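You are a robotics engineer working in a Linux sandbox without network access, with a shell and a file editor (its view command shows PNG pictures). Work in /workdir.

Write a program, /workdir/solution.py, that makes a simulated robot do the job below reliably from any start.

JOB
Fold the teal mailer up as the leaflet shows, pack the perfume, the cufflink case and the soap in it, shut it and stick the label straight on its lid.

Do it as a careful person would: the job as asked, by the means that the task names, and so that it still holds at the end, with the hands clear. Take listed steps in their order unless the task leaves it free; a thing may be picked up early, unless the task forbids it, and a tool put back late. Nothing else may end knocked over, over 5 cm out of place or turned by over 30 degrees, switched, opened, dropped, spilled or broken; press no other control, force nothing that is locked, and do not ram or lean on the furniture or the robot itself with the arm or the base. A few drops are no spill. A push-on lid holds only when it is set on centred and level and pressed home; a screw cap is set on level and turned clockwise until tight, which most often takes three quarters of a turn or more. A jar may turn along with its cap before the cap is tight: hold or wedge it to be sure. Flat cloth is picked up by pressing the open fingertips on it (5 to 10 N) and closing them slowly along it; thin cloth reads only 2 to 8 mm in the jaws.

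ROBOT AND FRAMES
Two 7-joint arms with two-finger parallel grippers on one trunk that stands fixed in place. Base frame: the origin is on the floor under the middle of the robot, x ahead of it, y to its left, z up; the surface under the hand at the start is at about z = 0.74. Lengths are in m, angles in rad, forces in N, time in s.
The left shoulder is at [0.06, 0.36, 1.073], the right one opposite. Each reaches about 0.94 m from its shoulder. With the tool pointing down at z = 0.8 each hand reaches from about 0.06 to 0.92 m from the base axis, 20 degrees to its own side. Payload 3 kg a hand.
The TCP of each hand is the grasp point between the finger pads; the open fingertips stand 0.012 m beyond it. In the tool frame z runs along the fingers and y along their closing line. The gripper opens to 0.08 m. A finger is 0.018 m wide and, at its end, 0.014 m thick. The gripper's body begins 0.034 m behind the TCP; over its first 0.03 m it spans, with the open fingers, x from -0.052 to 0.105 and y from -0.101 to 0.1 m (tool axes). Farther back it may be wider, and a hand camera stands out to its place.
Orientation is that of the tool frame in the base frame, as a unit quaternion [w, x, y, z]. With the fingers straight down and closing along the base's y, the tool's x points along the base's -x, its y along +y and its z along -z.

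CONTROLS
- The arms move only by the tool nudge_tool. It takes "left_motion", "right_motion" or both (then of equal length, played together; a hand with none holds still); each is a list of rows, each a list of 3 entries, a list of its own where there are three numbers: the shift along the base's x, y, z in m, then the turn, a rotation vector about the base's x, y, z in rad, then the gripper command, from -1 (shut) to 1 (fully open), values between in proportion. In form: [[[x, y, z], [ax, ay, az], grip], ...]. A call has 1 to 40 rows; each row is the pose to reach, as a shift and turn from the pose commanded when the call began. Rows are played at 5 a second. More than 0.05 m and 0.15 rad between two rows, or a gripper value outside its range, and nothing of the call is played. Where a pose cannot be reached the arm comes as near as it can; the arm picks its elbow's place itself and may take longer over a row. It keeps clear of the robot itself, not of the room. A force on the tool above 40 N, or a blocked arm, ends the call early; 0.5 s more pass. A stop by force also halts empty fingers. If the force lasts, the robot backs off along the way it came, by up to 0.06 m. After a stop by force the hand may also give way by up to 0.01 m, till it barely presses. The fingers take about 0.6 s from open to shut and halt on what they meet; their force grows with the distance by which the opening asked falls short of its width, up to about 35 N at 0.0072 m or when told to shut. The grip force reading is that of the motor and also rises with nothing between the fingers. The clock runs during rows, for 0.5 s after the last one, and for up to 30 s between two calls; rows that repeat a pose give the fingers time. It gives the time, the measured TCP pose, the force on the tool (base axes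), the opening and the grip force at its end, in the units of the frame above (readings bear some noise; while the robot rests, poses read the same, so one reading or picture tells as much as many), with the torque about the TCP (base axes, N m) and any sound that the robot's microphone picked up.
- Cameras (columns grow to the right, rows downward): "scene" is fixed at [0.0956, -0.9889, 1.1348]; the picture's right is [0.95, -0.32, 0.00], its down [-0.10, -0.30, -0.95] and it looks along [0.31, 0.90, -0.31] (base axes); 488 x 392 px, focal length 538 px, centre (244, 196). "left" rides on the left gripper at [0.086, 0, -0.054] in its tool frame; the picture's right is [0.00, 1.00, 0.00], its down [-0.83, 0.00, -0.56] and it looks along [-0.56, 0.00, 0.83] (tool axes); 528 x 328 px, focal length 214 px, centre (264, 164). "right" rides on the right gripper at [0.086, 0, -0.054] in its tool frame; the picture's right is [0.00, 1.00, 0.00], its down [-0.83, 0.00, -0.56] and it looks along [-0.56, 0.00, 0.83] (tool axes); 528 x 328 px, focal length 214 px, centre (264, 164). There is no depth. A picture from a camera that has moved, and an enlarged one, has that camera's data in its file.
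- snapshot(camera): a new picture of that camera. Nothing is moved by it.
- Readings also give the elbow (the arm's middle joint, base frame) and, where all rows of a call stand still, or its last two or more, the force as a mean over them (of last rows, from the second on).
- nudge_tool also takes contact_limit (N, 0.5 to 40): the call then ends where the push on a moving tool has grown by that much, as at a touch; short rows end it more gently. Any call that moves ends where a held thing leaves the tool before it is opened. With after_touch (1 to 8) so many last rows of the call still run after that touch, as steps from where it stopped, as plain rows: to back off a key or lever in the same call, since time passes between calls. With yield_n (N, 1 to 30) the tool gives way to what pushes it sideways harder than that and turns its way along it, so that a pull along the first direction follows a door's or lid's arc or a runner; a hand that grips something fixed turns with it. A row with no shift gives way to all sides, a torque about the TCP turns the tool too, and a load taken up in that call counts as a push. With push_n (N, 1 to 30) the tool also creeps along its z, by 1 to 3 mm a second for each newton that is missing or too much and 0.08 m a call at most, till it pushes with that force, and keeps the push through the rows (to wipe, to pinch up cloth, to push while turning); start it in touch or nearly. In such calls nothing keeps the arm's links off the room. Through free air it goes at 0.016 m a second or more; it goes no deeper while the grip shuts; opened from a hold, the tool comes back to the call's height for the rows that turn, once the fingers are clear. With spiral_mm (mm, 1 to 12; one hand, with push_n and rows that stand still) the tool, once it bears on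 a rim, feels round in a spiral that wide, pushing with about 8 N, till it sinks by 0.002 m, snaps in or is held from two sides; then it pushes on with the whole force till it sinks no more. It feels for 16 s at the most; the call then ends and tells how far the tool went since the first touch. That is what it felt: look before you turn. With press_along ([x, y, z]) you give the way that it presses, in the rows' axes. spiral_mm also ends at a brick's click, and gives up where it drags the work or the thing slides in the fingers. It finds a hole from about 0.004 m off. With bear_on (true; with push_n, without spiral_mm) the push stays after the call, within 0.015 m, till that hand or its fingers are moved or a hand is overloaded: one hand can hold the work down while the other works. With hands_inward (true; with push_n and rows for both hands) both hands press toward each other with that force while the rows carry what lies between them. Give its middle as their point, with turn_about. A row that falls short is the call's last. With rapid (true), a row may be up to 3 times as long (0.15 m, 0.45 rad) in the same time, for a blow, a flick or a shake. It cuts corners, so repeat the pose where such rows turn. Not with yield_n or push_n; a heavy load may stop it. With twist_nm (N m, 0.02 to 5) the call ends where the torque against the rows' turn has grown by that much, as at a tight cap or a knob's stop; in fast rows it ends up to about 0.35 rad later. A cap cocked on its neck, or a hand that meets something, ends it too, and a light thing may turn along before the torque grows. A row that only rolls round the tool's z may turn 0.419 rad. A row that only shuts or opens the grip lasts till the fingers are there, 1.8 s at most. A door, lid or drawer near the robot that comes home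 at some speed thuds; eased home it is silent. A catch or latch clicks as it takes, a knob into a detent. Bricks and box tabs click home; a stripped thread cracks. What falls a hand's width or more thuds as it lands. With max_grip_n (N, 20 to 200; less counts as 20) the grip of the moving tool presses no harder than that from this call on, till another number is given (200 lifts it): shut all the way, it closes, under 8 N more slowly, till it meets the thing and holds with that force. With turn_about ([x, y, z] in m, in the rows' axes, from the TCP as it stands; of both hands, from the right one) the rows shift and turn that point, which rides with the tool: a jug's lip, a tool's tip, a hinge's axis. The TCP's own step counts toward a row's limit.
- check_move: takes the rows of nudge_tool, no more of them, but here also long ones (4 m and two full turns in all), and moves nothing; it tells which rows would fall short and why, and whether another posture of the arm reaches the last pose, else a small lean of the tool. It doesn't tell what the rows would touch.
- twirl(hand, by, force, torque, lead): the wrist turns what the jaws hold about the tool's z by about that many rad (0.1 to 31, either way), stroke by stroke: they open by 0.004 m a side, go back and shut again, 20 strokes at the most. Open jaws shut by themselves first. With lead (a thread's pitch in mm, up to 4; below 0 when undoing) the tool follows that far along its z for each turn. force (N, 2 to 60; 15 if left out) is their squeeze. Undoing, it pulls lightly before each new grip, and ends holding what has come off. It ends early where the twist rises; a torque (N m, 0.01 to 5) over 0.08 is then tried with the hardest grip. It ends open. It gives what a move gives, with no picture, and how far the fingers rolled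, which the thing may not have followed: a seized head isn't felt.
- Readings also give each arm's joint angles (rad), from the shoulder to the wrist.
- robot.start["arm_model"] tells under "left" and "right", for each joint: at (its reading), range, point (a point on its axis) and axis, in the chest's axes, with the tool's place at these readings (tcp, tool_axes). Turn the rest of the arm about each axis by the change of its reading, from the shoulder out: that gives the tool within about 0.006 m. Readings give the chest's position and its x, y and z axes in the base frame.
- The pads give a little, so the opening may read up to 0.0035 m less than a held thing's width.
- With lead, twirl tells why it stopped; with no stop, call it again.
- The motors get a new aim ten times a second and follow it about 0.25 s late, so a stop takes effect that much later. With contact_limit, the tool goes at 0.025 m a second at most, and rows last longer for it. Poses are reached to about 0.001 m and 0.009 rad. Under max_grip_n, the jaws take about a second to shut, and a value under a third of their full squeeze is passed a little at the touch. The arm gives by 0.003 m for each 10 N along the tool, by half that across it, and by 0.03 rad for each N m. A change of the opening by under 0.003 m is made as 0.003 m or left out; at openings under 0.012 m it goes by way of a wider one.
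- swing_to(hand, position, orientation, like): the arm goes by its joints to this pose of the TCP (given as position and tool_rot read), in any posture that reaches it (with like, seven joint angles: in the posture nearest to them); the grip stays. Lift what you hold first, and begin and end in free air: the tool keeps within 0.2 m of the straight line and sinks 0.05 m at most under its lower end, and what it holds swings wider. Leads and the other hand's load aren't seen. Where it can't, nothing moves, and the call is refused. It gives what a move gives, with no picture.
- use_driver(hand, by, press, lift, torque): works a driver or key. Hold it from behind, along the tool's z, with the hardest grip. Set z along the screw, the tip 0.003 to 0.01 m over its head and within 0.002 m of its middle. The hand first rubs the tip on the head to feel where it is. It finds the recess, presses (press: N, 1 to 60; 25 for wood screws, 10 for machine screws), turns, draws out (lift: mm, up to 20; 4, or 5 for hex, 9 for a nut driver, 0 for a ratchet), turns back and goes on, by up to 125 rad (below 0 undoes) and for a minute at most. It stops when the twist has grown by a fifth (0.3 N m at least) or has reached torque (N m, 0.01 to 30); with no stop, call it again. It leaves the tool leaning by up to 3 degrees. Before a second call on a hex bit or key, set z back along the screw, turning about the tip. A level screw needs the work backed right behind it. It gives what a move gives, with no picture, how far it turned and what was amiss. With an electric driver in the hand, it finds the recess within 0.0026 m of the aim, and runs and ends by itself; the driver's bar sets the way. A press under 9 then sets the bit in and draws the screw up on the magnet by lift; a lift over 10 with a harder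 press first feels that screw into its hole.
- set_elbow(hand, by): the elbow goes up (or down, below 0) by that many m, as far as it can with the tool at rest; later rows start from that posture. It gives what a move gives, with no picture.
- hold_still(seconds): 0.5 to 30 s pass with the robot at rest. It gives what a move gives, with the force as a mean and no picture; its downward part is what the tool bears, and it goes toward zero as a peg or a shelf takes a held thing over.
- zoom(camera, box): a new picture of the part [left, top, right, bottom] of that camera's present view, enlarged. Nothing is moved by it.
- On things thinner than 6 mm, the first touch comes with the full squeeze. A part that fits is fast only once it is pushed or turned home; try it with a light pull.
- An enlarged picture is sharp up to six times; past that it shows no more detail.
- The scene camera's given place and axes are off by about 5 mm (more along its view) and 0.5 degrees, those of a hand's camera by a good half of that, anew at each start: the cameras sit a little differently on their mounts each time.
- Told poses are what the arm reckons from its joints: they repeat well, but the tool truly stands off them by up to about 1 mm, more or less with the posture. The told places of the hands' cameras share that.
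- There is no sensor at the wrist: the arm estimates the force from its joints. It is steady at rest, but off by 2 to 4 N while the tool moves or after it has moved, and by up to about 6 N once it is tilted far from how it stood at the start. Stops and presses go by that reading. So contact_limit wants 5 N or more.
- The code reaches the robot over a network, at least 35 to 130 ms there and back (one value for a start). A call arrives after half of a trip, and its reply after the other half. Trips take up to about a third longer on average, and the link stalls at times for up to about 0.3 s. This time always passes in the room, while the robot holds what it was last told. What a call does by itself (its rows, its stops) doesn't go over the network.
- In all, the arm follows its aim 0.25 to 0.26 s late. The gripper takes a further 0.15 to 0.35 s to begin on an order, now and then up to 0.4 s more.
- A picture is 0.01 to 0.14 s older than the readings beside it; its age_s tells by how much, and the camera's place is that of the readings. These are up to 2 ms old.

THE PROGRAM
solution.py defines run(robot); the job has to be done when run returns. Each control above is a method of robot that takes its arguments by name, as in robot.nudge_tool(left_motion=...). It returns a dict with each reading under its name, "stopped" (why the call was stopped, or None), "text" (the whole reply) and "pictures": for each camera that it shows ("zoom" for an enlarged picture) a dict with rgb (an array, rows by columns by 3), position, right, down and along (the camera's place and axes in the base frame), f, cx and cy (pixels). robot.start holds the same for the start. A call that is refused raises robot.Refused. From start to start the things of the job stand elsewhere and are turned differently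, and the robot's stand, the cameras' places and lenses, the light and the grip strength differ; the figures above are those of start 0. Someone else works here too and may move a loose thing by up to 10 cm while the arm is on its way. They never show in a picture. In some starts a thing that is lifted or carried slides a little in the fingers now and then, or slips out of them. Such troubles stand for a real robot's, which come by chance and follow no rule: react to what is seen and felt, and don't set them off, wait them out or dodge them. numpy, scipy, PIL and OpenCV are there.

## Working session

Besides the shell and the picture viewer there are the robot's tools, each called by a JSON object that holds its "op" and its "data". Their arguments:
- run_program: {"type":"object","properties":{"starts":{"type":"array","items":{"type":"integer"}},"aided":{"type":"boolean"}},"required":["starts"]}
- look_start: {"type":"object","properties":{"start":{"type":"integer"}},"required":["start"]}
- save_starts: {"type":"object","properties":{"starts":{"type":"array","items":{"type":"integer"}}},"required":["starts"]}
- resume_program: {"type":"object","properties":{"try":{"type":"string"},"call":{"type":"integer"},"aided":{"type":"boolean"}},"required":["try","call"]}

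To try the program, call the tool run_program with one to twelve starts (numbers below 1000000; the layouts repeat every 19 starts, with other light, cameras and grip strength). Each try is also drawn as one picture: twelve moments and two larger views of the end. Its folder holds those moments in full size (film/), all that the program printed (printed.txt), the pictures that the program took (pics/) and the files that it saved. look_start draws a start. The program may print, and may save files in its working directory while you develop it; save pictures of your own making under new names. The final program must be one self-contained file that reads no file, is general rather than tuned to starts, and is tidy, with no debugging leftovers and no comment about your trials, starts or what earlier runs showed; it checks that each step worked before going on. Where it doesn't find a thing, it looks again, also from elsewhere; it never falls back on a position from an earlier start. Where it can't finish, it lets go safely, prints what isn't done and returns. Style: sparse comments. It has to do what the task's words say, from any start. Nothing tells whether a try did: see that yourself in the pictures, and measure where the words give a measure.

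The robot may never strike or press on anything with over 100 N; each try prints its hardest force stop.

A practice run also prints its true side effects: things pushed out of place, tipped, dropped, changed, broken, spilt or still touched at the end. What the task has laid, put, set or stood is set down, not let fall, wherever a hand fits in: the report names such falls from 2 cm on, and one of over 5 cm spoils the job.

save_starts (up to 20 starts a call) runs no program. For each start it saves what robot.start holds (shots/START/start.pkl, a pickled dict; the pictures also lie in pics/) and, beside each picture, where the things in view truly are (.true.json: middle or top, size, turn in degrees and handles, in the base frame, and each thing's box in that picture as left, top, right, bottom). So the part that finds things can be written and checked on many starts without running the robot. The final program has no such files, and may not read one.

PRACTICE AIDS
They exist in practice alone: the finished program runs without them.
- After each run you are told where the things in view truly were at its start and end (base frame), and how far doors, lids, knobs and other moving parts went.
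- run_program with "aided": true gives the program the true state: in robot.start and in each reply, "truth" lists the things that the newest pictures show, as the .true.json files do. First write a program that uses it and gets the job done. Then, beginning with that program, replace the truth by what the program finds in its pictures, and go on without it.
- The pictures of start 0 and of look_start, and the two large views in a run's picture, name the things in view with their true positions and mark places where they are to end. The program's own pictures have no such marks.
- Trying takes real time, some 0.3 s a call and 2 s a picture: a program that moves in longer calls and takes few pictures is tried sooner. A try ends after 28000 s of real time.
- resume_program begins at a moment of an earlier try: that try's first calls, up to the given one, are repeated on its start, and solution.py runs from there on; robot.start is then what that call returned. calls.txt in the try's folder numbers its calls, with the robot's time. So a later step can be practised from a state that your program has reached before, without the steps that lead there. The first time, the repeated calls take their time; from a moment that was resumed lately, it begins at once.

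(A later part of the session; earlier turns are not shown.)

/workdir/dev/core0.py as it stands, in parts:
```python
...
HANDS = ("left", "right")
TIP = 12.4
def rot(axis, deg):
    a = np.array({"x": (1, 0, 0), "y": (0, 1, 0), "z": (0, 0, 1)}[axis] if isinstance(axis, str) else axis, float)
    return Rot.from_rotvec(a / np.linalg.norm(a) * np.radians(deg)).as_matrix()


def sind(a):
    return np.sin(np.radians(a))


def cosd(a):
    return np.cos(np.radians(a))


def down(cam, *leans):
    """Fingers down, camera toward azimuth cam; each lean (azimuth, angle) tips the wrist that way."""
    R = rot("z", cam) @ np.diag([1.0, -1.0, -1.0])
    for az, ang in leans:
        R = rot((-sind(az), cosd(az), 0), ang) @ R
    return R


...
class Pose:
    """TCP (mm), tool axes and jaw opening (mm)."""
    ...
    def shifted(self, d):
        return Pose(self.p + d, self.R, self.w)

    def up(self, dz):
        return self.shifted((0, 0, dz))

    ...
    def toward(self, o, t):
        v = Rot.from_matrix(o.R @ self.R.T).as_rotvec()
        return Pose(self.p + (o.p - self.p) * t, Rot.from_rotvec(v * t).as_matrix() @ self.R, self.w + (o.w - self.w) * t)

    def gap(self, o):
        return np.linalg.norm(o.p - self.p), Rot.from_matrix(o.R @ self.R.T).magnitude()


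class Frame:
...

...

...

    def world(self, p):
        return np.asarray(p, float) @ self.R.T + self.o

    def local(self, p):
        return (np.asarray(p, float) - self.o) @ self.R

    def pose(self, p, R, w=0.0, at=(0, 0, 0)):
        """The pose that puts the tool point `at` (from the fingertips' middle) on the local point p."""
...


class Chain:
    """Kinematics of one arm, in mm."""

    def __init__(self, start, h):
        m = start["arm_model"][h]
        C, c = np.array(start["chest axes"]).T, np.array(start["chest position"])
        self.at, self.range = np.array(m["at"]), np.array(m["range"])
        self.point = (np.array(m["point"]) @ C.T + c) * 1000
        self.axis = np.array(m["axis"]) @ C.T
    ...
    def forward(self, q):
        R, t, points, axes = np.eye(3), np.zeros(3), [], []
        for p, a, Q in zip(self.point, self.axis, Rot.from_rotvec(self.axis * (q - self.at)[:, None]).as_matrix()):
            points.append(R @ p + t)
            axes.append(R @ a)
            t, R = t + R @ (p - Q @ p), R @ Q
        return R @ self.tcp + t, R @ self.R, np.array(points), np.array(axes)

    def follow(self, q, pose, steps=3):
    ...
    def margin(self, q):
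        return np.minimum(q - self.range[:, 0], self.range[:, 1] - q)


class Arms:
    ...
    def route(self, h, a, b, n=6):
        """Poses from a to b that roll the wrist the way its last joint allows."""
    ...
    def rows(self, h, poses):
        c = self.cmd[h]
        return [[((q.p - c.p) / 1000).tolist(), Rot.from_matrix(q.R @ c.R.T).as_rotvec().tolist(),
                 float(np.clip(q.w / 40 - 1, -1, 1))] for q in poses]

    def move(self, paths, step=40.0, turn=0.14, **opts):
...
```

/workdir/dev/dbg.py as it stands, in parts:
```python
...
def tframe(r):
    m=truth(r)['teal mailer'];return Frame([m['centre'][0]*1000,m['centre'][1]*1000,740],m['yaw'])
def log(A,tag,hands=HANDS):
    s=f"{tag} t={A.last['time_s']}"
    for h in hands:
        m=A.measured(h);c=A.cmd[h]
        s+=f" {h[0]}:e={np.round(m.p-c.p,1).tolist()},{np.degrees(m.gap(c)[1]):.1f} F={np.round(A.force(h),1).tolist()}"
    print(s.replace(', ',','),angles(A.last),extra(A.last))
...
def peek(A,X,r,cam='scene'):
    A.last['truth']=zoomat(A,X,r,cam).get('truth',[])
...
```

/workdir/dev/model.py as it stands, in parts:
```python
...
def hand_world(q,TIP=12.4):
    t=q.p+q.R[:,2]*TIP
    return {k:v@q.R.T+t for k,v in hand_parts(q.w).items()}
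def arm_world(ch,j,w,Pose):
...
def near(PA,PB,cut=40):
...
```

View /tmp/m.png

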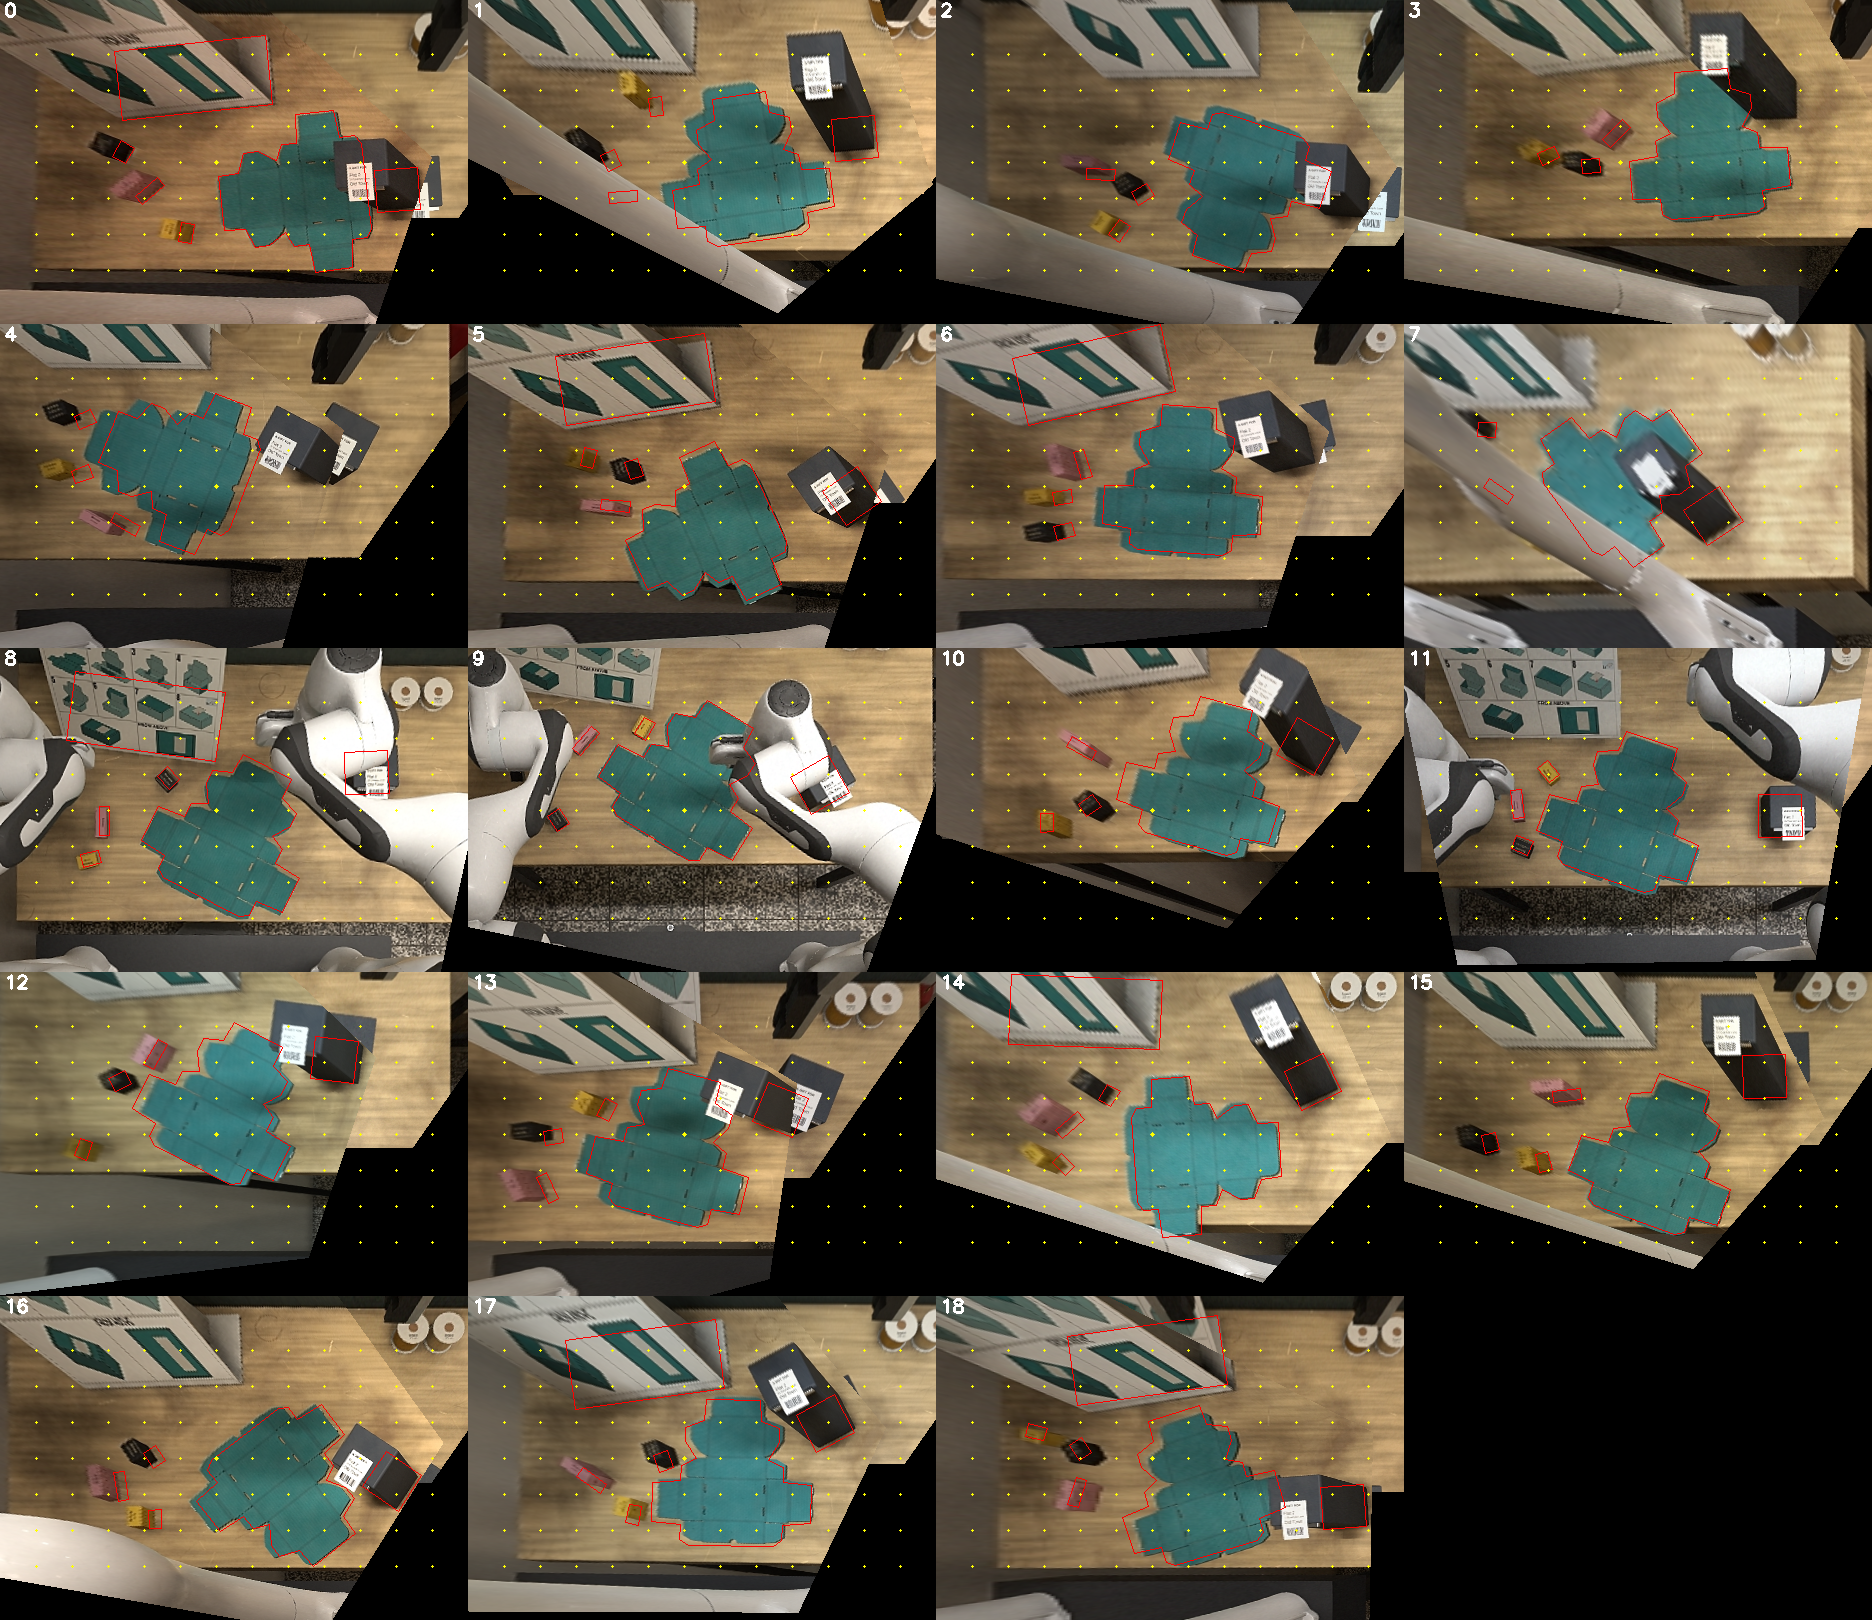

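```bash
cd /workdir
python3 - <<'E'
s=open('dev/core0.py').read()
old=s[s.index('class Frame:'):s.index('class Chain:')]
new='''class Frame:
    """A frame on the table; with side -1 its x is mirrored."""

    def __init__(self, o, yaw, side=1):
        self.o, self.yaw, self.side = np.array(o, float), yaw, side
        self.R = rot("z", yaw) @ np.diag([side, 1.0, 1.0])

    def facing(self, side):
        return Frame(self.o, self.yaw, side)

    def world(self, p):
        return np.asarray(p, float) @ self.R.T + self.o

    def local(self, p):
        return (np.asarray(p, float) - self.o) @ self.R

    def pose(self, p, R, w=0.0, at=(0, 0, 0)):
        """The pose that puts the tool point `at` (from the fingertips' middle) on the local point p."""
        p = np.asarray(p, float) - R @ (np.array(at, float) + (0, 0, TIP))
        return Pose(self.world(p), self.R @ R @ np.diag([1.0, self.side, 1.0]), w)


'''
open('dev/core0.py','w').write(s.replace(old,new))
E
cat > dev/off.py <<'E'
"""offline mailer model, checks and drawing"""
import sys,pickle,numpy as np,cv2
sys.path.insert(0,'/workdir/dev')
from core0 import *
from model import *
def sym(h): return h+[(-x,y) for x,y in h[::-1]]
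# name: parent, hinge point, axis, outline
PAN={'base':(None,None,None,sym([(90.7,-59),(90.7,59)])),
 'FW':('base',(0,-59),(-1,0),sym([(87.5,-119.5),(87.5,-59)])),
 'BW':('base',(0,59),(1,0),sym([(87.5,59),(87.5,120)])),
 'LID':('BW',(0,120),(1,0),sym([(80,120),(80,234.5)])),
 'TF':('LID',(0,234.5),(1,0),sym([(75,234.5),(75,270),(69,283),(55,288.5)]))}
for s,n in((1,'R'),(-1,'L')):
    m=lambda h:[(s*x,y) for x,y in h]
    ear=[(87.5,62),(142,62),(142,102),(118,116),(87.5,117)]
    PAN[n+'FE']=('FW',(s*87.5,0),(0,-s),m([(x,-y) for x,y in ear]))
    PAN[n+'BE']=('BW',(s*87.5,0),(0,-s),m(ear))
    PAN[n+'OW']=('base',(s*90.7,0),(0,-s),m([(90.7,-60),(152,-60),(152,60),(90.7,60)]))
    PAN[n+'WT']=(n+'OW',(s*152,0),(0,-s),m([(152,-56),(158.5,-56),(158.5,56),(152,56)]))
    PAN[n+'IW']=(n+'WT',(s*158.5,0),(0,-s),m([(158.5,-56),(217.5,-53),(220,-43),(220,43),(217.5,53),(158.5,56)]))
    PAN[n+'LW']=('LID',(s*79.5,0),(0,-s),m([(80,122),(100,125),(118,138),(131,170),(131,209),(80,227)]))
def mailer(F,**ang):
    T={'base':(np.eye(3),np.zeros(3))};out={}
    for n,(par,p,a,o) in PAN.items():
        if par:
            Q=rot((*a,0),ang.get(n,0));p=np.array((*p,1.5));R,t=T[par];T[n]=R@Q,t+R@(p-Q@p)
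        R,t=T[n];out[n]=F.world(np.array([(x,y,z) for x,y in o for z in(0,3)])@R.T+t)
    return out
ST=pickle.load(open('/workdir/shots/12/start.pkl','rb'))
CH={h:Chain(ST,h) for h in HANDS}
def hw(q): return hand_world(q)
def low(q):
    P=hw(q);k=min(P,key=lambda k:P[k][:,2].min());return k,round(P[k][:,2].min()-740,1)
def fmt(l,n=4): return ' '.join(f'{a}/{b}:{d:.0f}' for d,a,b in l[:n])
def track(h,poses,q=None):
    """joints along a path from the start posture"""
    ch=CH[h];q=np.array(ch.at if q is None else q);p,R,*_=ch.forward(q);a=Pose(p,R);out=[]
    for b in poses:
        n=int(max(np.array(a.gap(b))/(30,.12)))+1
        for j in range(n): q=ch.follow(q,a.toward(b,(j+1)/n))
        out.append(q);a=b
    return out
def lim(h,q):
    m=CH[h].margin(q);return f'j{m.argmin()+1}:{m.min():.2f}'
def draw(F,scenes,views=('xz','yz','xy'),S=.8,lim=((-260,260),(-220,300),(-10,270)),f='/tmp/m.png'):
    cols=[(150,130,0),(0,0,220),(0,150,0),(120,120,120)];rows=[]
    for sc in scenes:
        row=[]
        for v in views:
            i,j=['xyz'.index(c) for c in v];W=int((lim[i][1]-lim[i][0])*S);H=int((lim[j][1]-lim[j][0])*S);im=np.full((H,W,3),255,'u1')
            for P,c in zip(sc,cols):
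                for k,V in P.items():
                    L=F.local(V);u=np.c_[(L[:,i]-lim[i][0])*S,(lim[j][1]-L[:,j])*S]
                    cv2.polylines(im,[cv2.convexHull((u*8).astype('i4'))],True,c,1,cv2.LINE_AA,3)
            cv2.rectangle(im,(0,0),(W-1,H-1),(200,200,200));row.append(im)
        H=max(r.shape[0] for r in row);rows.append(np.hstack([np.pad(r,((H-r.shape[0],0),(0,0),(0,0)),constant_values=255) for r in row]))
    k=max(1,1500//rows[0].shape[1]);rows+=[0*rows[0]+255]*(-len(rows)%k)
    cv2.imwrite(f,np.vstack([np.hstack(rows[i:i+k]) for i in range(0,len(rows),k)]))
E
cat > dev/ops.py <<'E'


def pry(F, hinge, y, r, w=0.0, top=30):
    """A finger's flat side bears on a flap's edge and carries it up."""
    P = lambda x, z: F.pose((x, y, z), down(-90), w, (0, 13.6 + w / 2, 0))
    return ([P(hinge + r + 8, z) for z in (30, 12, 4, 1, 0)] + [P(hinge + r, 0)]
            + [P(hinge + (r - 5.5) * cosd(a), (r - 5.5) * sind(a)) for a in (0, 0, 3, 8, 15, 22, 30, 40, 50) if a <= top])


BACK = ((15, 128, 103, 0, 55), (30, 120, 98, 0, 65), (45, 110, 95, 0, 70), (60, 100, 92, 0, 72), (75, 92, 90, 10, 72),
        (90, 85, 88, 25, 70), (105, 75, 80, 40, 65), (120, 62, 72, 50, 58), (130, 54, 68, 55, 52), (138, 52, 66, 55, 50))


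def back_path(F):
    path = pry(F, 80, 190, 51)
    path.append(F.pose((121, 190, 31), down(-135, (0, 20)), 0, (8.8, 13.6, -12)))
    path.append(F.pose((120, 190, 31), down(180, (0, 46)), 0, (8.8, 0, -14)))
    for a, r, x, az, lean in BACK:
        path.append(F.pose((x, 59 + r * cosd(a) + 14 * sind(a), r * sind(a) - 14 * cosd(a)), down(180 + az, (az, lean))))
    return path
E
cat > /tmp/t.py <<'E'
from off import *
exec(open('/workdir/dev/ops.py').read())
for cx in (340,500):
  F=Frame((cx,0,740),-90,-1)
  P=back_path(F);Q=track('left',P)
  H=F.pose((-108,-42,3),down(-90,(-90,25)),80);qh=track('right',[H.up(100),H])[-1];print('H',lim('right',qh),low(H))
  AH=arm_world(CH['right'],qh,80,Pose);sc=[]
  for (a,*_),p,q in zip([(0,),(0,),(0,)]+list(BACK),P[-13:],Q[-13:]):
    M=mailer(F,BW=min(a,135),LID=0,RLW=15 if a else 38);AW=arm_world(CH['left'],q,0,Pose)
    print(a,lim('left',q),low(p),round(min(v[:,2].min() for k,v in AW.items() if k in('w6','lobe','fore'))-740),'W:',fmt(near(hw(p),M,12)),'| H:',fmt(near(hw(H),{k:v for k,v in M.items() if k in('BW','LID','TF','LLW','LBE')},20),2),'|',fmt(near(AW,AH,70),1))
    if a in(0,60,105,138): sc.append((M,AW,AH))
draw(F,sc[2:],lim=((-300,400),(-220,300),(-10,300)),S=.7)
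E
PYTHONPATH=dev python3 /tmp/t.py
```

```text
Traceback (most recent call last):
  File "/tmp/t.py", line 1, in <module>
    from off import *
  File "/workdir/dev/off.py", line 2, in <module>
    import sys,pickle,numpy as np,cv2
ModuleNotFoundError: No module named 'cv2'
```

```bash
cd /workdir; echo $PYTHONPATH; cat > py <<'E'
#!/bin/bash
cd /workdir; PYTHONPATH=/workdir/dev:$PYTHONPATH python3 "$@"
E
chmod +x py; ./py /tmp/t.py
```

```text
H j6:0.09 ('tip+', np.float64(0.6))
0 j4:0.75 ('tip+', np.float64(22.8)) 190 W: tip-/RLW:-2 fin-/RLW:6 tip+/RLW:12 | H:  | 
0 j4:0.68 ('tip+', np.float64(9.8)) 152 W: tip-/RLW:0 fin-/RLW:4 tip+/RLW:10 | H:  | 
0 j4:0.75 ('tip+', np.float64(10.0)) 131 W: tip+/RLW:0 tip-/RLW:0 fin+/RLW:3 fin-/RLW:3 | H:  | 
15 j2:0.76 ('cw', np.float64(10.3)) 113 W: fin+/RLW:-8 fin-/RLW:-1 tip+/RLW:2 body/RLW:5 | H:  | 
30 j2:0.69 ('cw', np.float64(25.3)) 114 W: fin+/RLW:-8 tip+/RLW:2 body/RLW:3 tip-/RLW:8 | H:  | 
45 j4:0.63 ('cw', np.float64(38.9)) 119 W: fin+/RLW:-7 tip+/RLW:1 body/RLW:3 tip-/RLW:11 | H:  | 
60 j4:0.56 ('cw', np.float64(48.1)) 126 W: fin+/RLW:-7 tip+/RLW:0 body/RLW:1 tip+/LID:10 | H:  | 
75 j4:0.55 ('cw', np.float64(53.7)) 128 W: tip+/RLW:1 fin+/RLW:1 body/RLW:3 tip+/LID:10 | H:  | 
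90 j4:0.61 ('cw', np.float64(56.0)) 131 W: tip+/RLW:3 tip+/LID:11 body/RLW:11 fin+/RLW:12 | H:  | 
105 j4:0.68 ('cw', np.float64(53.5)) 137 W: tip+/RLW:4 tip+/LID:7 tip+/BW:9 tip+/RBE:12 | H:  | 
120 j4:0.71 ('cw', np.float64(47.3)) 143 W: tip+/BW:4 tip+/LID:5 tip+/RLW:5 tip+/RBE:5 | H:  | 
130 j4:0.71 ('tip+', np.float64(44.8)) 150 W: tip+/BW:5 tip+/LID:6 tip+/RLW:7 tip+/RBE:8 | H: cw/LLW:-1 l7/TF:5 | 
138 j4:0.69 ('tip+', np.float64(39.9)) 150 W: tip+/BW:2 tip+/LID:4 tip+/RLW:7 tip+/RBE:7 | H: cw/LLW:-14 l7/TF:-6 | 
H j7:-0.34 ('tip+', np.float64(0.6))
0 j2:0.93 ('tip+', np.float64(22.8)) 190 W: tip-/RLW:-2 fin-/RLW:6 tip+/RLW:12 | H:  | 
0 j2:0.92 ('tip+', np.float64(9.8)) 151 W: tip-/RLW:0 fin-/RLW:4 tip+/RLW:10 | H:  | 
0 j2:0.81 ('tip+', np.float64(10.0)) 115 W: tip+/RLW:0 tip-/RLW:0 fin+/RLW:3 fin-/RLW:3 | H:  | 
15 j2:0.75 ('cw', np.float64(10.3)) 104 W: fin+/RLW:-8 fin-/RLW:-1 tip+/RLW:2 body/RLW:5 | H:  | 
30 j2:0.75 ('cw', np.float64(25.3)) 109 W: fin+/RLW:-8 tip+/RLW:2 body/RLW:3 tip-/RLW:8 | H:  | 
45 j2:0.78 ('cw', np.float64(38.9)) 114 W: fin+/RLW:-7 tip+/RLW:1 body/RLW:3 tip-/RLW:11 | H:  | 
60 j2:0.82 ('cw', np.float64(48.1)) 120 W: fin+/RLW:-7 tip+/RLW:0 body/RLW:1 tip+/LID:10 | H:  | 
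75 j2:0.84 ('cw', np.float64(53.7)) 124 W: tip+/RLW:1 fin+/RLW:1 body/RLW:3 tip+/LID:10 | H:  | 
90 j2:0.83 ('cw', np.float64(56.0)) 129 W: tip+/RLW:3 tip+/LID:11 body/RLW:11 fin+/RLW:12 | H:  | 
105 j2:0.81 ('cw', np.float64(53.5)) 136 W: tip+/RLW:4 tip+/LID:7 tip+/BW:9 tip+/RBE:12 | H:  | 
120 j2:0.82 ('cw', np.float64(47.3)) 143 W: tip+/BW:4 tip+/LID:5 tip+/RLW:5 tip+/RBE:5 | H:  | 
130 j2:0.84 ('tip+', np.float64(44.8)) 150 W: tip+/BW:5 tip+/LID:6 tip+/RLW:7 tip+/RBE:8 | H: cw/LLW:-1 l7/TF:5 | 
138 j2:0.86 ('tip+', np.float64(39.9)) 151 W: tip+/BW:2 tip+/LID:4 tip+/RLW:7 tip+/RBE:7 | H: cw/LLW:-14 l7/TF:-6 | 
```

```bash
cd /workdir; cat >> dev/off.py <<'E'
def selfmotion(h,q,pose,n=14,d=.12):
    ch=CH[h];out=[np.array(q)]
    for sg in(1,-1):
        x=np.array(q);prev=None
        for i in range(n):
            p,R,pts,ax=ch.forward(x);J=np.vstack([np.cross(ax,p-pts).T/300,ax.T]);v=np.linalg.svd(J)[2][-1]
            v=v*(np.sign(v@prev) if prev is not None else sg*np.sign(v[0]-v[2]));prev=v
            x=ch.follow(x+d*v,pose);out=out+[x] if sg>0 else [x]+out
    return out
E
cat > /tmp/t.py <<'E'
from off import *
np.set_printoptions(precision=2,suppress=True,linewidth=150)
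for cx in (340,400,480):
  F=Frame((cx,30,740),-90,-1)
  H=F.pose((-108,-42,3),down(-90,(-90,25)),80);V=F.pose((-108,-42,3),down(-90),80);q=track('right',[V.up(100),V,H])[-1];print(cx,q)
  for x in selfmotion('right',q,H,24,.2)[::4]: print('  ',x,lim('right',x),CH['right'].forward(x)[2][3].round())
E
./py /tmp/t.py
```

```text
340 [ 2.03  0.72 -0.95  2.83 -0.47 -0.35  1.72]
   [ 0.05  1.31  1.05  2.54  1.06 -1.45 -0.47] j6:-0.88 [ 372. -274. 1114.]
   [ 0.38  0.88  0.81  2.61  1.19 -1.03 -0.21] j6:-0.46 [ 297. -200. 1231.]
   [ 0.86  0.63  0.41  2.66  1.19 -0.69  0.02] j6:-0.12 [ 195. -151. 1285.]
   [ 1.36  0.55 -0.05  2.73  1.03 -0.47  0.32] j6:0.11 [ 114. -130. 1298.]
   [ 1.7   0.57 -0.41  2.81  0.62 -0.36  0.75] j6:0.22 [  63. -124. 1298.]
   [ 1.9   0.63 -0.71  2.85  0.09 -0.33  1.23] j4:0.18 [  34. -120. 1292.]
   [ 2.03  0.72 -0.95  2.83 -0.47 -0.35  1.72] j4:0.21 [  12. -111. 1278.]
   [ 2.13  0.9  -1.12  2.74 -0.99 -0.45  2.24] j7:-0.16 [ -19.  -91. 1241.]
   [ 2.28  1.32 -1.25  2.64 -1.21 -0.8   2.67] j7:-0.60 [ -84.  -71. 1125.]
   [ 2.42  1.87 -1.32  2.57 -1.13 -1.27  2.96] j7:-0.89 [-108. -104.  960.]
   [ 2.55  2.42 -1.36  2.5  -0.93 -1.69  3.28] j7:-1.20 [ -57. -183.  825.]
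   [ 2.76  2.9  -1.32  2.43 -0.63 -1.99  3.67] j7:-1.59 [  39. -266.  761.]
   [ 3.28  3.08 -0.88  2.41 -0.48 -2.07  3.85] j7:-1.78 [  83. -293.  754.]
400 [ 1.77  0.7  -0.86  2.74 -0.37 -0.34  1.47]
   [-0.14  1.47  1.14  2.42  0.99 -1.52 -0.77] j6:-0.94 [ 385. -331. 1071.]
   [ 0.14  1.    0.91  2.49  1.15 -1.1  -0.48] j6:-0.53 [ 342. -255. 1201.]
   [ 0.57  0.69  0.53  2.55  1.19 -0.74 -0.23] j6:-0.17 [ 253. -186. 1271.]
   [ 1.06  0.58  0.07  2.62  1.07 -0.5   0.06] j6:0.08 [ 173. -146. 1292.]
   [ 1.42  0.58 -0.31  2.7   0.69 -0.37  0.49] j6:0.21 [ 121. -128. 1295.]
   [ 1.63  0.62 -0.61  2.75  0.18 -0.33  0.98] j6:0.24 [  92. -119. 1291.]
   [ 1.77  0.7  -0.86  2.74 -0.37 -0.34  1.47] j6:0.24 [  71. -107. 1279.]
   [ 1.88  0.85 -1.05  2.66 -0.9  -0.42  2.  ] j7:0.08 [  47.  -86. 1251.]
   [ 2.04  1.21 -1.22  2.56 -1.19 -0.71  2.47] j7:-0.40 [  -8.  -52. 1158.]
   [ 2.18  1.75 -1.34  2.48 -1.14 -1.16  2.79] j7:-0.71 [-49. -61. 999.]
   [ 2.27  2.3  -1.45  2.41 -0.95 -1.58  3.1 ] j7:-1.02 [ -25. -132.  855.]
   [ 2.28  2.8  -1.62  2.34 -0.65 -1.9   3.48] j7:-1.40 [  52. -224.  776.]
   [ 1.91  3.05 -2.1   2.3  -0.45 -2.01  3.73] j7:-1.66 [ 104. -270.  762.]
480 [ 1.46  0.69 -0.73  2.58 -0.35 -0.29  1.27]
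   [-0.24  1.52  1.2   2.23  0.98 -1.46 -1.04] j6:-0.88 [ 386. -362. 1059.]
   [ 0.    1.06  0.94  2.3   1.18 -1.06 -0.76] j6:-0.48 [ 359. -292. 1186.]
   [ 0.41  0.74  0.54  2.36  1.26 -0.69 -0.52] j6:-0.12 [ 286. -215. 1258.]
   [ 0.89  0.63  0.08  2.43  1.15 -0.43 -0.23] j6:0.14 [ 214. -161. 1281.]
   [ 1.19  0.62 -0.26  2.53  0.74 -0.32  0.25] j6:0.26 [ 173. -139. 1285.]
   [ 1.35  0.64 -0.51  2.59  0.21 -0.29  0.75] j6:0.29 [ 154. -129. 1284.]
   [ 1.46  0.69 -0.73  2.58 -0.35 -0.29  1.27] j6:0.28 [ 142. -119. 1278.]
   [ 1.55  0.79 -0.92  2.5  -0.89 -0.34  1.8 ] j6:0.24 [ 130. -102. 1260.]
   [ 1.71  1.06 -1.13  2.39 -1.24 -0.56  2.3 ] j7:-0.23 [  92.  -60. 1198.]
   [ 1.88  1.56 -1.33  2.31 -1.2  -1.    2.62] j7:-0.54 [  40.  -35. 1056.]
   [ 1.95  2.1  -1.51  2.24 -1.   -1.43  2.91] j6:-0.85 [ 37. -79. 908.]
   [ 1.88  2.6  -1.78  2.17 -0.72 -1.75  3.25] j7:-1.17 [  82. -165.  812.]
   [ 1.52  2.87 -2.28  2.13 -0.49 -1.89  3.53] j7:-1.45 [ 129. -226.  783.]
```

```bash
cd /workdir
cat > dev/ops.py <<'E'


def pry(F, hinge, y, r, w=0.0, top=30):
    """A finger's flat side bears on a flap's edge and carries it up."""
    P = lambda x, z: F.pose((x, y, z), down(-90), w, (0, 13.6 + w / 2, 0))
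    return ([P(hinge + r + 8, z) for z in (30, 12, 4, 1, 0)] + [P(hinge + r, 0)]
            + [P(hinge + (r - 5.5) * cosd(a), (r - 5.5) * sind(a)) for a in (0, 0, 3, 8, 15, 22, 30, 40, 50) if a <= top])


def behind(F, rows):
    return [F.pose((x, 59 + r * cosd(a) + 14 * sind(a), r * sind(a) - 14 * cosd(a)), down(180 + az, (az, lean)))
            for a, r, x, az, lean in rows]


BACK1 = ((15, 128, 103, 0, 55), (30, 120, 98, 0, 65), (45, 110, 95, 0, 70), (60, 100, 92, 0, 72), (75, 90, 90, 10, 72),
         (90, 78, 86, 25, 70), (104, 68, 78, 40, 65))
BACK2 = ((45, 100, 95, 0, 72), (60, 95, 92, 5, 72), (75, 88, 90, 15, 72), (90, 78, 86, 28, 70), (105, 66, 78, 40, 62),
         (120, 56, 70, 45, 50), (132, 52, 64, 45, 40), (143, 50, 62, 45, 35))


def back_path(F):
    path = pry(F, 80, 190, 51)
    path.append(F.pose((121, 190, 31), down(-135, (0, 20)), 0, (8.8, 13.6, -12)))
    path.append(F.pose((120, 190, 31), down(180, (0, 46)), 0, (8.8, 0, -14)))
    return path


def press(q, by=9):
    return [q.up(h) for h in (25, 10, 4, 1.5, 0, -3, -6, -9, -12) if h >= -by]


def front_pry(F, x=45):
    P = lambda y, z: F.pose((x, y, z), down(0), 0, (0, -13.6, 0))
    return ([P(-128, z) for z in (30, 12, 4, 1, 0)] + [P(-119.5, 0)]
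            + [P(-59 - 55 * cosd(a), 55 * sind(a)) for a in (0, 0, 3, 8, 15, 22, 30)])


def front_push(F):
    return [F.pose((x, y, z), down(0, (0, lean)), 0, (0, -13.6, 0)) for x, y, z, lean in
            ((47, -95, 30, 0), (52, -80, 36, 8), (58, -62, 44, 18), (62, -44, 47, 25), (62, -30, 42, 25), (62, -21, 36, 25))]
E
cat > dev/e1.py <<'E'
def main(A,robot):
    W,H='left','right'
    F=tframe(robot.start).facing(-1)
    P=back_path(F);h=F.pose((-70,-30,3),down(-90),80)
    A.move({W:A.route(W,A.cmd[W],P[0].up(60)),H:A.route(H,A.cmd[H],h.up(80))})
    peek(A,F.world((0,80,40)),170)
    A.move({W:P[:5],H:press(h)});log(A,'hold')
    A.move({W:P[5:-2]});log(A,'pry')
    A.move({W:P[-2:]},step=10);log(A,'roll')
    peek(A,F.world((0,80,40)),170)
    B=behind(F,BACK1)
    for i,q in enumerate(B): A.move({W:q},step=15);log(A,f'b{i}')
    peek(A,F.world((0,80,60)),170)
    A.move({W:behind(F,BACK2[3::-1]+((35,110,160,0,60),))},step=25);log(A,'rel')
    F=tframe(A.last).facing(-1)
    d=np.array((480,-60,740))-F.o
    A.move({H:h.up(-3),W:A.cmd[W].up(100)})
    A.move({H:h.up(-3).shifted(d)},step=15);log(A,'slid')
    A.move({H:A.cmd[H].up(20)});log(A,'off')
    F=tframe(A.last).facing(-1)
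    h=F.pose((-105,25,3),down(-90),80);P=front_pry(F)
    A.move({W:A.route(W,A.cmd[W],F.pose((200,-100,120),down(0)))+[P[0].up(40)],H:h.up(25)})
    A.move({W:P[:5],H:press(h)});log(A,'hold')
    A.move({W:P[5:]});log(A,'pry')
    P=front_push(F)
    for i,q in enumerate(P): A.move({W:q},step=10);log(A,f'f{i}')
    peek(A,F.world((0,0,60)),170)
    A.move({W:P[-1:]*25})
    A.move({W:[P[-3].up(10),P[-4].up(40),P[-4].up(80)]},step=20);log(A,'rel')
    A.move({H:[h.up(0),h.up(80)]});log(A,'off')
    F=tframe(A.last).facing(-1)
    h=F.pose((-203,0,3),down(180),76);B=behind(F,((35,110,170,0,60),(38,105,100,0,70))+BACK2)
    A.move({H:A.route(H,A.cmd[H],h.up(80)),W:A.route(W,A.cmd[W],F.pose((230,60,130),down(180,(0,40))))})
    A.move({H:press(h),W:B[0]});log(A,'hold')
    for i,q in enumerate(B[1:]): A.move({W:q},step=15);log(A,f'B{i}')
    peek(A,F.world((0,0,60)),170)
    A.move({W:B[-1:]*30});log(A,'held')
    A.move({W:B[-2:3:-1]+behind(F,((60,90,170,10,65),))},step=25);log(A,'rel')
    peek(A,F.world((0,0,60)),170);log(A,'end')
E
cat > /tmp/t.py <<'E'
from off import *
exec(open('/workdir/dev/ops.py').read())
F=Frame((480,-60,740),-90,-1)
def chk(tag,P,H,angs,q0=None):
  Q=track('left',P);qh=track('right',[H.up(100),H])[-1];print(tag,'H',lim('right',qh));AH=arm_world(CH['right'],qh,H.w,Pose)
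  for a,p,q in zip(angs,P[-len(angs):],Q[-len(angs):]):
    M=mailer(F,**a);AW=arm_world(CH['left'],q,p.w,Pose)
    print(list(a.values()),lim('left',q),low(p)[0],float(low(p)[1]),'W:',fmt(near(hw(p),M,10)),'| H:',fmt(near({k:v for k,v in hw(H).items() if k[:3]!='tip'},M,14),2),'|',fmt(near(AW,AH,70),1))
chk('b1',back_path(F)+behind(F,BACK1),F.pose((-70,-30,3),down(-90),80),[dict(BW=min(r[0],100),RLW=10) for r in BACK1])
chk('f',front_pry(F)+front_push(F),F.pose((-105,25,3),down(-90),80),[dict(FW=a,BW=50) for a in (38,54,70,88,108,124,135)])
chk('b2',back_path(F)+behind(F,BACK2),F.pose((-203,0,3),down(180),76),[dict(BW=min(r[0],135),RLW=12,FW=80) for r in BACK2])
E
./py /tmp/t.py; ./mk dev/ops.py dev/e1.py
```

```text
b1 H j4:0.53
[15, 10] j2:0.71 cw 10.3 W: fin+/RLW:-11 fin-/RLW:-5 tip+/RLW:-1 tip-/RLW:3 | H:  | 
[30, 10] j2:0.69 cw 25.3 W: fin+/RLW:-12 tip+/RLW:-1 body/RLW:2 fin-/RLW:4 | H:  | 
[45, 10] j2:0.70 cw 38.9 W: fin+/RLW:-11 tip+/RLW:-1 body/RLW:2 tip-/RLW:8 | H:  | 
[60, 10] j2:0.72 cw 48.1 W: fin+/RLW:-11 tip+/RLW:-1 body/RLW:0 | H:  | 
[75, 10] j2:0.76 cw 51.8 W: fin+/RLW:-3 tip+/RLW:-0 body/RLW:2 | H:  | 
[90, 10] j2:0.77 cw 49.0 W: tip+/RLW:1 body/RLW:7 tip+/LID:9 fin+/RLW:9 | H:  | 
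[100, 10] j2:0.75 cw 46.8 W: tip+/RLW:-2 tip+/BW:1 tip+/LID:2 tip+/RBE:4 | H: l6/TF:4 l6/LID:12 | 
f H j4:0.64
[38, 50] j4:0.61 tip+ 27.5 W: tip+/FW:-1 fin+/FW:6 | H:  | l6/lobe:32
[54, 50] j4:0.63 tip+ 30.0 W: fin+/FW:-2 tip+/FW:0 | H:  | body/body:31
[70, 50] j4:0.58 tip+ 35.3 W: fin+/FW:-6 tip+/FW:0 | H:  | body/body:47
[88, 50] j4:0.53 tip+ 42.4 W: fin+/FW:-4 tip+/FW:-0 | H: cam/LFE:5 cam/FW:6 | body/body:63
[108, 50] j4:0.53 tip+ 44.6 W: tip+/FW:-2 fin+/FW:1 fin+/RFE:10 | H:  | cw/body:61
[124, 50] j6:0.56 tip+ 39.6 W: tip+/FW:-4 fin+/FW:3 tip-/FW:7 | H:  | cw/body:54
[135, 50] j6:0.56 tip+ 33.6 W: tip+/FW:-6 fin+/FW:4 tip-/FW:4 | H:  | cw/body:50
b2 H j4:0.46
[45, 12, 80] j2:0.66 cw 29.3 W: fin+/RLW:-8 tip+/RLW:0 body/RLW:4 tip-/RLW:10 | H:  | 
[60, 12, 80] j2:0.72 cw 43.7 W: fin+/RLW:-6 tip+/RLW:-0 body/RLW:2 | H:  | 
[75, 12, 80] j2:0.75 cw 49.8 W: tip+/RLW:1 fin+/RLW:2 body/RLW:4 | H:  | 
[90, 12, 80] j2:0.76 cw 49.0 W: tip+/RLW:2 tip+/LID:9 | H:  | 
[105, 12, 80] j2:0.79 cw 48.7 W: tip+/RLW:3 tip+/BW:3 tip+/RBE:4 tip+/LID:5 | H:  | 
[120, 12, 80] j2:0.87 tip+ 50.2 W: tip+/LID:3 tip+/BW:4 tip+/RLW:4 tip+/RBE:6 | H:  | 
[132, 12, 80] j2:0.96 tip+ 43.8 W: tip+/BW:4 tip+/LID:4 tip+/RLW:10 | H:  | 
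[135, 12, 80] j2:1.00 tip+ 37.6 W: tip+/BW:-2 tip+/LID:-2 tip-/BW:4 tip-/LID:6 | H:  | 
```

```bash
cd /workdir; sed -i 's/def front_pry(F, x=45)/def front_pry(F, x=60)/; s/((47, -95, 30, 0), (52, -80, 36, 8), (58, -62, 44, 18), (62, -44, 47, 25), (62, -30, 42, 25), (62, -21, 36, 25))/((60, -95, 30, 3), (60, -80, 36, 12), (62, -62, 44, 20), (62, -44, 47, 25), (62, -30, 42, 25), (62, -22, 37, 25))/' dev/ops.py; sed -i 's/(-105,25,3)/(-110,28,3)/' dev/e1.py; ./mk dev/ops.py dev/e1.py
```

```text
(no output)
```

{"op": "run_program", "data": {"starts": [6], "aided": true}}

```text
start 6: the program ran to its end; ended at 24 s after 17 calls; force stops 1, the hardest at 44 N; side effects: none; picture: runs/021_start6/film.png
truly, at the start (base frame, m): teal mailer middle [0.433, -0.085, 0.741], turned -94.0 degrees; perfume middle [0.56, 0.192, 0.751], turned -163.0 degrees; teal mailer inside top [0.437, -0.085, 0.743], turned -94.0 degrees; cufflink case middle [0.374, 0.243, 0.75], turned 105.0 degrees; soap middle [0.468, 0.248, 0.749], turned 98.0 degrees; label middle [0.567, -0.399, 0.815], turned -77.0 degrees; teal mailer left inner wall middle [0.446, 0.104, 0.741], turned to 0.0 degrees (shut 90.0, open 0.0); teal mailer left wall top middle [0.443, 0.071, 0.741], turned to 0.0 degrees (shut 90.0, open 0.0); teal mailer left back ear middle [0.528, 0.023, 0.741], turned to 0.0 degrees (shut 90.0, open 0.0); teal mailer left outer wall middle [0.441, 0.037, 0.741], turned to -0.0 degrees (shut 90.0, open 0.0); leaflet middle [0.808, 0.16, 0.873], turned -77.0 degrees; teal mailer right back ear middle [0.513, -0.204, 0.741], turned to 0.0 degrees (shut 90.0, open 0.0); teal mailer right outer wall middle [0.425, -0.206, 0.741], turned to -0.0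 degrees (shut 90.0, open 0.0); teal mailer right wall top middle [0.422, -0.24, 0.741], turned to 0.0 degrees (shut 90.0, open 0.0); teal mailer left lid wing middle [0.618, 0.005, 0.741], turned to 0.0 degrees (shut 90.0, open 0.0); teal mailer right inner wall middle [0.42, -0.273, 0.741], turned to 0.0 degrees (shut 90.0, open 0.0)
truly, at the end (base frame, m): teal mailer middle [0.438, -0.087, 0.741], turned -97.0 degrees; perfume middle [0.56, 0.192, 0.751], turned -163.0 degrees; teal mailer inside top [0.442, -0.087, 0.743], turned -97.0 degrees; cufflink case middle [0.374, 0.243, 0.75], turned 105.0 degrees; soap middle [0.468, 0.248, 0.749], turned 98.0 degrees; label middle [0.567, -0.399, 0.815], turned -77.0 degrees; teal mailer right outer wall middle [0.424, -0.207, 0.741], turned to -0.0 degrees (shut 90.0, open 0.0); teal mailer right front ear middle [0.338, -0.189, 0.742], turned to 0.1 degrees (shut 90.0, open 0.0); teal mailer front wall middle [0.35, -0.076, 0.742], turned to 0.1 degrees (shut 90.0, open 0.0); teal mailer right wall top middle [0.42, -0.241, 0.742], turned to 0.1 degrees (shut 90.0, open 0.0); teal mailer right back ear middle [0.513, -0.21, 0.742], turned to 0.1 degrees (shut 90.0, open 0.0); teal mailer right inner wall middle [0.417, -0.274, 0.742], turned to 0.0 degrees (shut 90.0, open 0.0); teal mailer back wall middle [0.527, -0.097, 0.742], turned to 0.0 degrees (shut 90.0, open 0.0); teal mailer left lid wing middle [0.627, -0.006, 0.745], turned to 8.7 degrees (shut 90.0, open 0.0); teal mailer left back ear middle [0.539, 0.016, 0.742], turned to 0.0 degrees (shut 90.0, open 0.0); teal mailer left outer wall middle [0.452, 0.034, 0.742], turned to 0.1 degrees (shut 90.0, open 0.0)
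truly, parts that move: teal mailer left inner wall turns from 90 (shut) to 0 (open) degrees: 0 at the start, 0 to 0 on the way, -0 at the end; teal mailer left wall top turns from 90 (shut) to 0 (open) degrees: 0 at the start, 0 to 0 on the way, -0 at the end; teal mailer left back ear turns from 90 (shut) to 0 (open) degrees: 0 at the start, 0 to 0 on the way, 0 at the end; teal mailer left outer wall turns from 90 (shut) to 0 (open) degrees: -0 at the start, -0 to 0.1 on the way, 0.1 at the end; teal mailer right back ear turns from 90 (shut) to 0 (open) degrees: 0 at the start, 0 to 0.1 on the way, 0.1 at the end; teal mailer right outer wall turns from 90 (shut) to 0 (open) degrees: -0 at the start, -0 to -0 on the way, -0 at the end; teal mailer right wall top turns from 90 (shut) to 0 (open) degrees: 0 at the start, 0 to 0.1 on the way, 0.1 at the end; teal mailer left lid wing turns from 90 (shut) to 0 (open) degrees: 0 at the start, 0 to 25.4 on the way, 8.7 at the end
hold t=5.5 l:e=[-0.4,0.5,0.4],0.3 F=[-0.6,1.0,0.2] r:e=[0.0,0.6,8.8],0.2 F=[-6.9,-5.3,26.2]  M=[433, -84, 741],-94.0,0 
pry t=7.7 l:e=[2.1,4.2,0.4],0.6 F=[2.0,7.2,1.1] r:e=[0.3,0.4,8.8],0.7 F=[-7.3,-4.8,26.6] LLW=25 M=[434, -85, 741],-94.0,0 
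roll t=11.1 l:e=[-0.1,0.1,0.4],0.1 F=[1.4,0.0,1.9] r:e=[1.8,0.0,8.7],1.3 F=[-3.2,-5.4,25.1] LLW=8 M=[439, -88, 741],-97.0,0 
b0 t=12.2 l:e=[4.7,7.3,1.8],0.6 F=[7.6,9.0,3.3] r:e=[1.9,-0.2,8.7],1.5 F=[-2.6,-6.5,25.5] LLW=13 M=[439, -88, 741],-97.0,0 
b1 t=13.4 l:e=[-0.9,-0.3,0.4],0.2 F=[1.6,-1.5,1.8] r:e=[1.8,-0.1,8.7],1.3 F=[-2.5,-6.0,25.6] LLW=9 M=[439, -88, 741],-97.0,0 
b2 t=14.6 l:e=[-0.8,0.5,0.2],0.3 F=[1.2,-0.5,1.3] r:e=[1.8,-0.1,8.7],1.2 F=[-2.5,-5.5,25.7] LLW=9 M=[439, -88, 741],-97.0,0 
b3 t=15.6 l:e=[-0.7,0.3,-0.0],0.4 F=[0.4,-0.4,2.3] r:e=[1.8,0.0,8.7],1.2 F=[-2.1,-5.3,24.7] LLW=9 M=[439, -88, 741],-97.0,0 
b4 t=16.7 l:e=[-0.4,-0.1,0.1],0.2 F=[0.9,-0.7,3.6] r:e=[1.8,0.0,8.7],1.2 F=[-1.9,-4.6,24.2] LLW=9 M=[439, -88, 741],-97.0,0 
b5 t=17.7 l:e=[-1.0,0.8,-0.0],0.3 F=[0.0,-0.5,2.3] r:e=[1.8,0.0,8.7],1.2 F=[-2.4,-4.3,24.9]  M=[439, -88, 741],-97.0,0 
b6 t=18.7 l:e=[-0.2,0.2,-0.0],0.4 F=[-0.6,-0.3,2.6] r:e=[1.8,0.0,8.7],1.2 F=[-2.3,-4.3,24.8]  M=[439, -88, 741],-97.0,0 
rel t=21.4 l:e=[-0.7,0.1,0.4],0.2 F=[0.8,-1.7,1.5] r:e=[1.8,0.0,8.7],1.2 F=[-2.5,-4.9,25.1] LLW=9 M=[439, -88, 741],-97.0,0 
resync right [-34.5 -23.9   3.1]
TROUBLE call 17 stopped in row 2 (right hand): the force on the tool passed its limit at 44 N (the readings are from after the stop); the commanded pose is now the measured one
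```

```bash
cd /workdir; grep -E "^==|right_position|right_wrist|right_ft|stopped|time_s" runs/021_start6/replies.txt | tail -22; tail -3 runs/021_start6/calls.txt | cut -c1-600
```

```text
== 13 nudge_tool
time_s: 18.7
right_position: [0.4, -0.1527, 0.7551]
right_wrist_force: [-2.3, -4.3, 24.8]
right_ft_torque: [-0.14, 0.1, -0.35]
== 14 zoom
== 15 nudge_tool
time_s: 21.4
right_position: [0.4, -0.1527, 0.7551]
right_wrist_force: [-2.5, -4.9, 25.1]
right_ft_torque: [-0.06, 0.08, -0.34]
== 16 nudge_tool
time_s: 22.6
right_position: [0.3994, -0.1526, 0.7554]
right_wrist_force: [1.6, -0.5, 7.7]
right_ft_torque: [-0.1, 0.03, -0.11]
== 17 nudge_tool
time_s: 23.6
right_position: [0.4047, -0.1486, 0.7555]
right_wrist_force: [-0.6, 0.6, 0.4]
right_ft_torque: [-0.05, -0.01, 0.05]
stopped in row 2 (right hand): the force on the tool passed its limit at 44 N (the readings are from after the stop); the commanded pose is now the measured one
15 21.4 s nudge_tool
16 22.6 s nudge_tool
17 23.6 s nudge_tool
```

```bash
cd /workdir; cat > dev/e2.py <<'E'
def main(A,robot):
    H='right'
    F=tframe(robot.start)
    h=F.pose((0,20,3),down(-90),80)
    A.move({H:A.route(H,A.cmd[H],h.up(60))})
    A.move({H:press(h,0)+[h.up(-1.5)]});log(A,'hold',[H])
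    q=h.up(-1.5)
    for d in (3,6,9,12,16,20,25):
        A.move({H:q.shifted((d*.8,d*.6,0))},step=4);log(A,f's{d}',[H])
    q=A.cmd[H]
    for d in (5,10,15,25,40):
        A.move({H:q.shifted((-d*.8,-d*.6,0))},step=4);log(A,f'back{d}',[H])
    for d in ((40,30,0),(-40,-30,0),(20,-30,0),(-20,30,0)):
        A.move({H:[A.cmd[H],A.cmd[H].shifted(d)]},step=5,push_n=5);log(A,f'push{d}',[H]);print(A.last['right_position'])
    for a in (20,-20):
        c=A.cmd[H];A.move({H:Pose(c.p,rot('z',a)@c.R,80)},turn=.07,push_n=5);log(A,f'turn{a}',[H]);print(A.last['right_position'])
E
./mk dev/ops.py dev/e2.py
```

```text
(no output)
```

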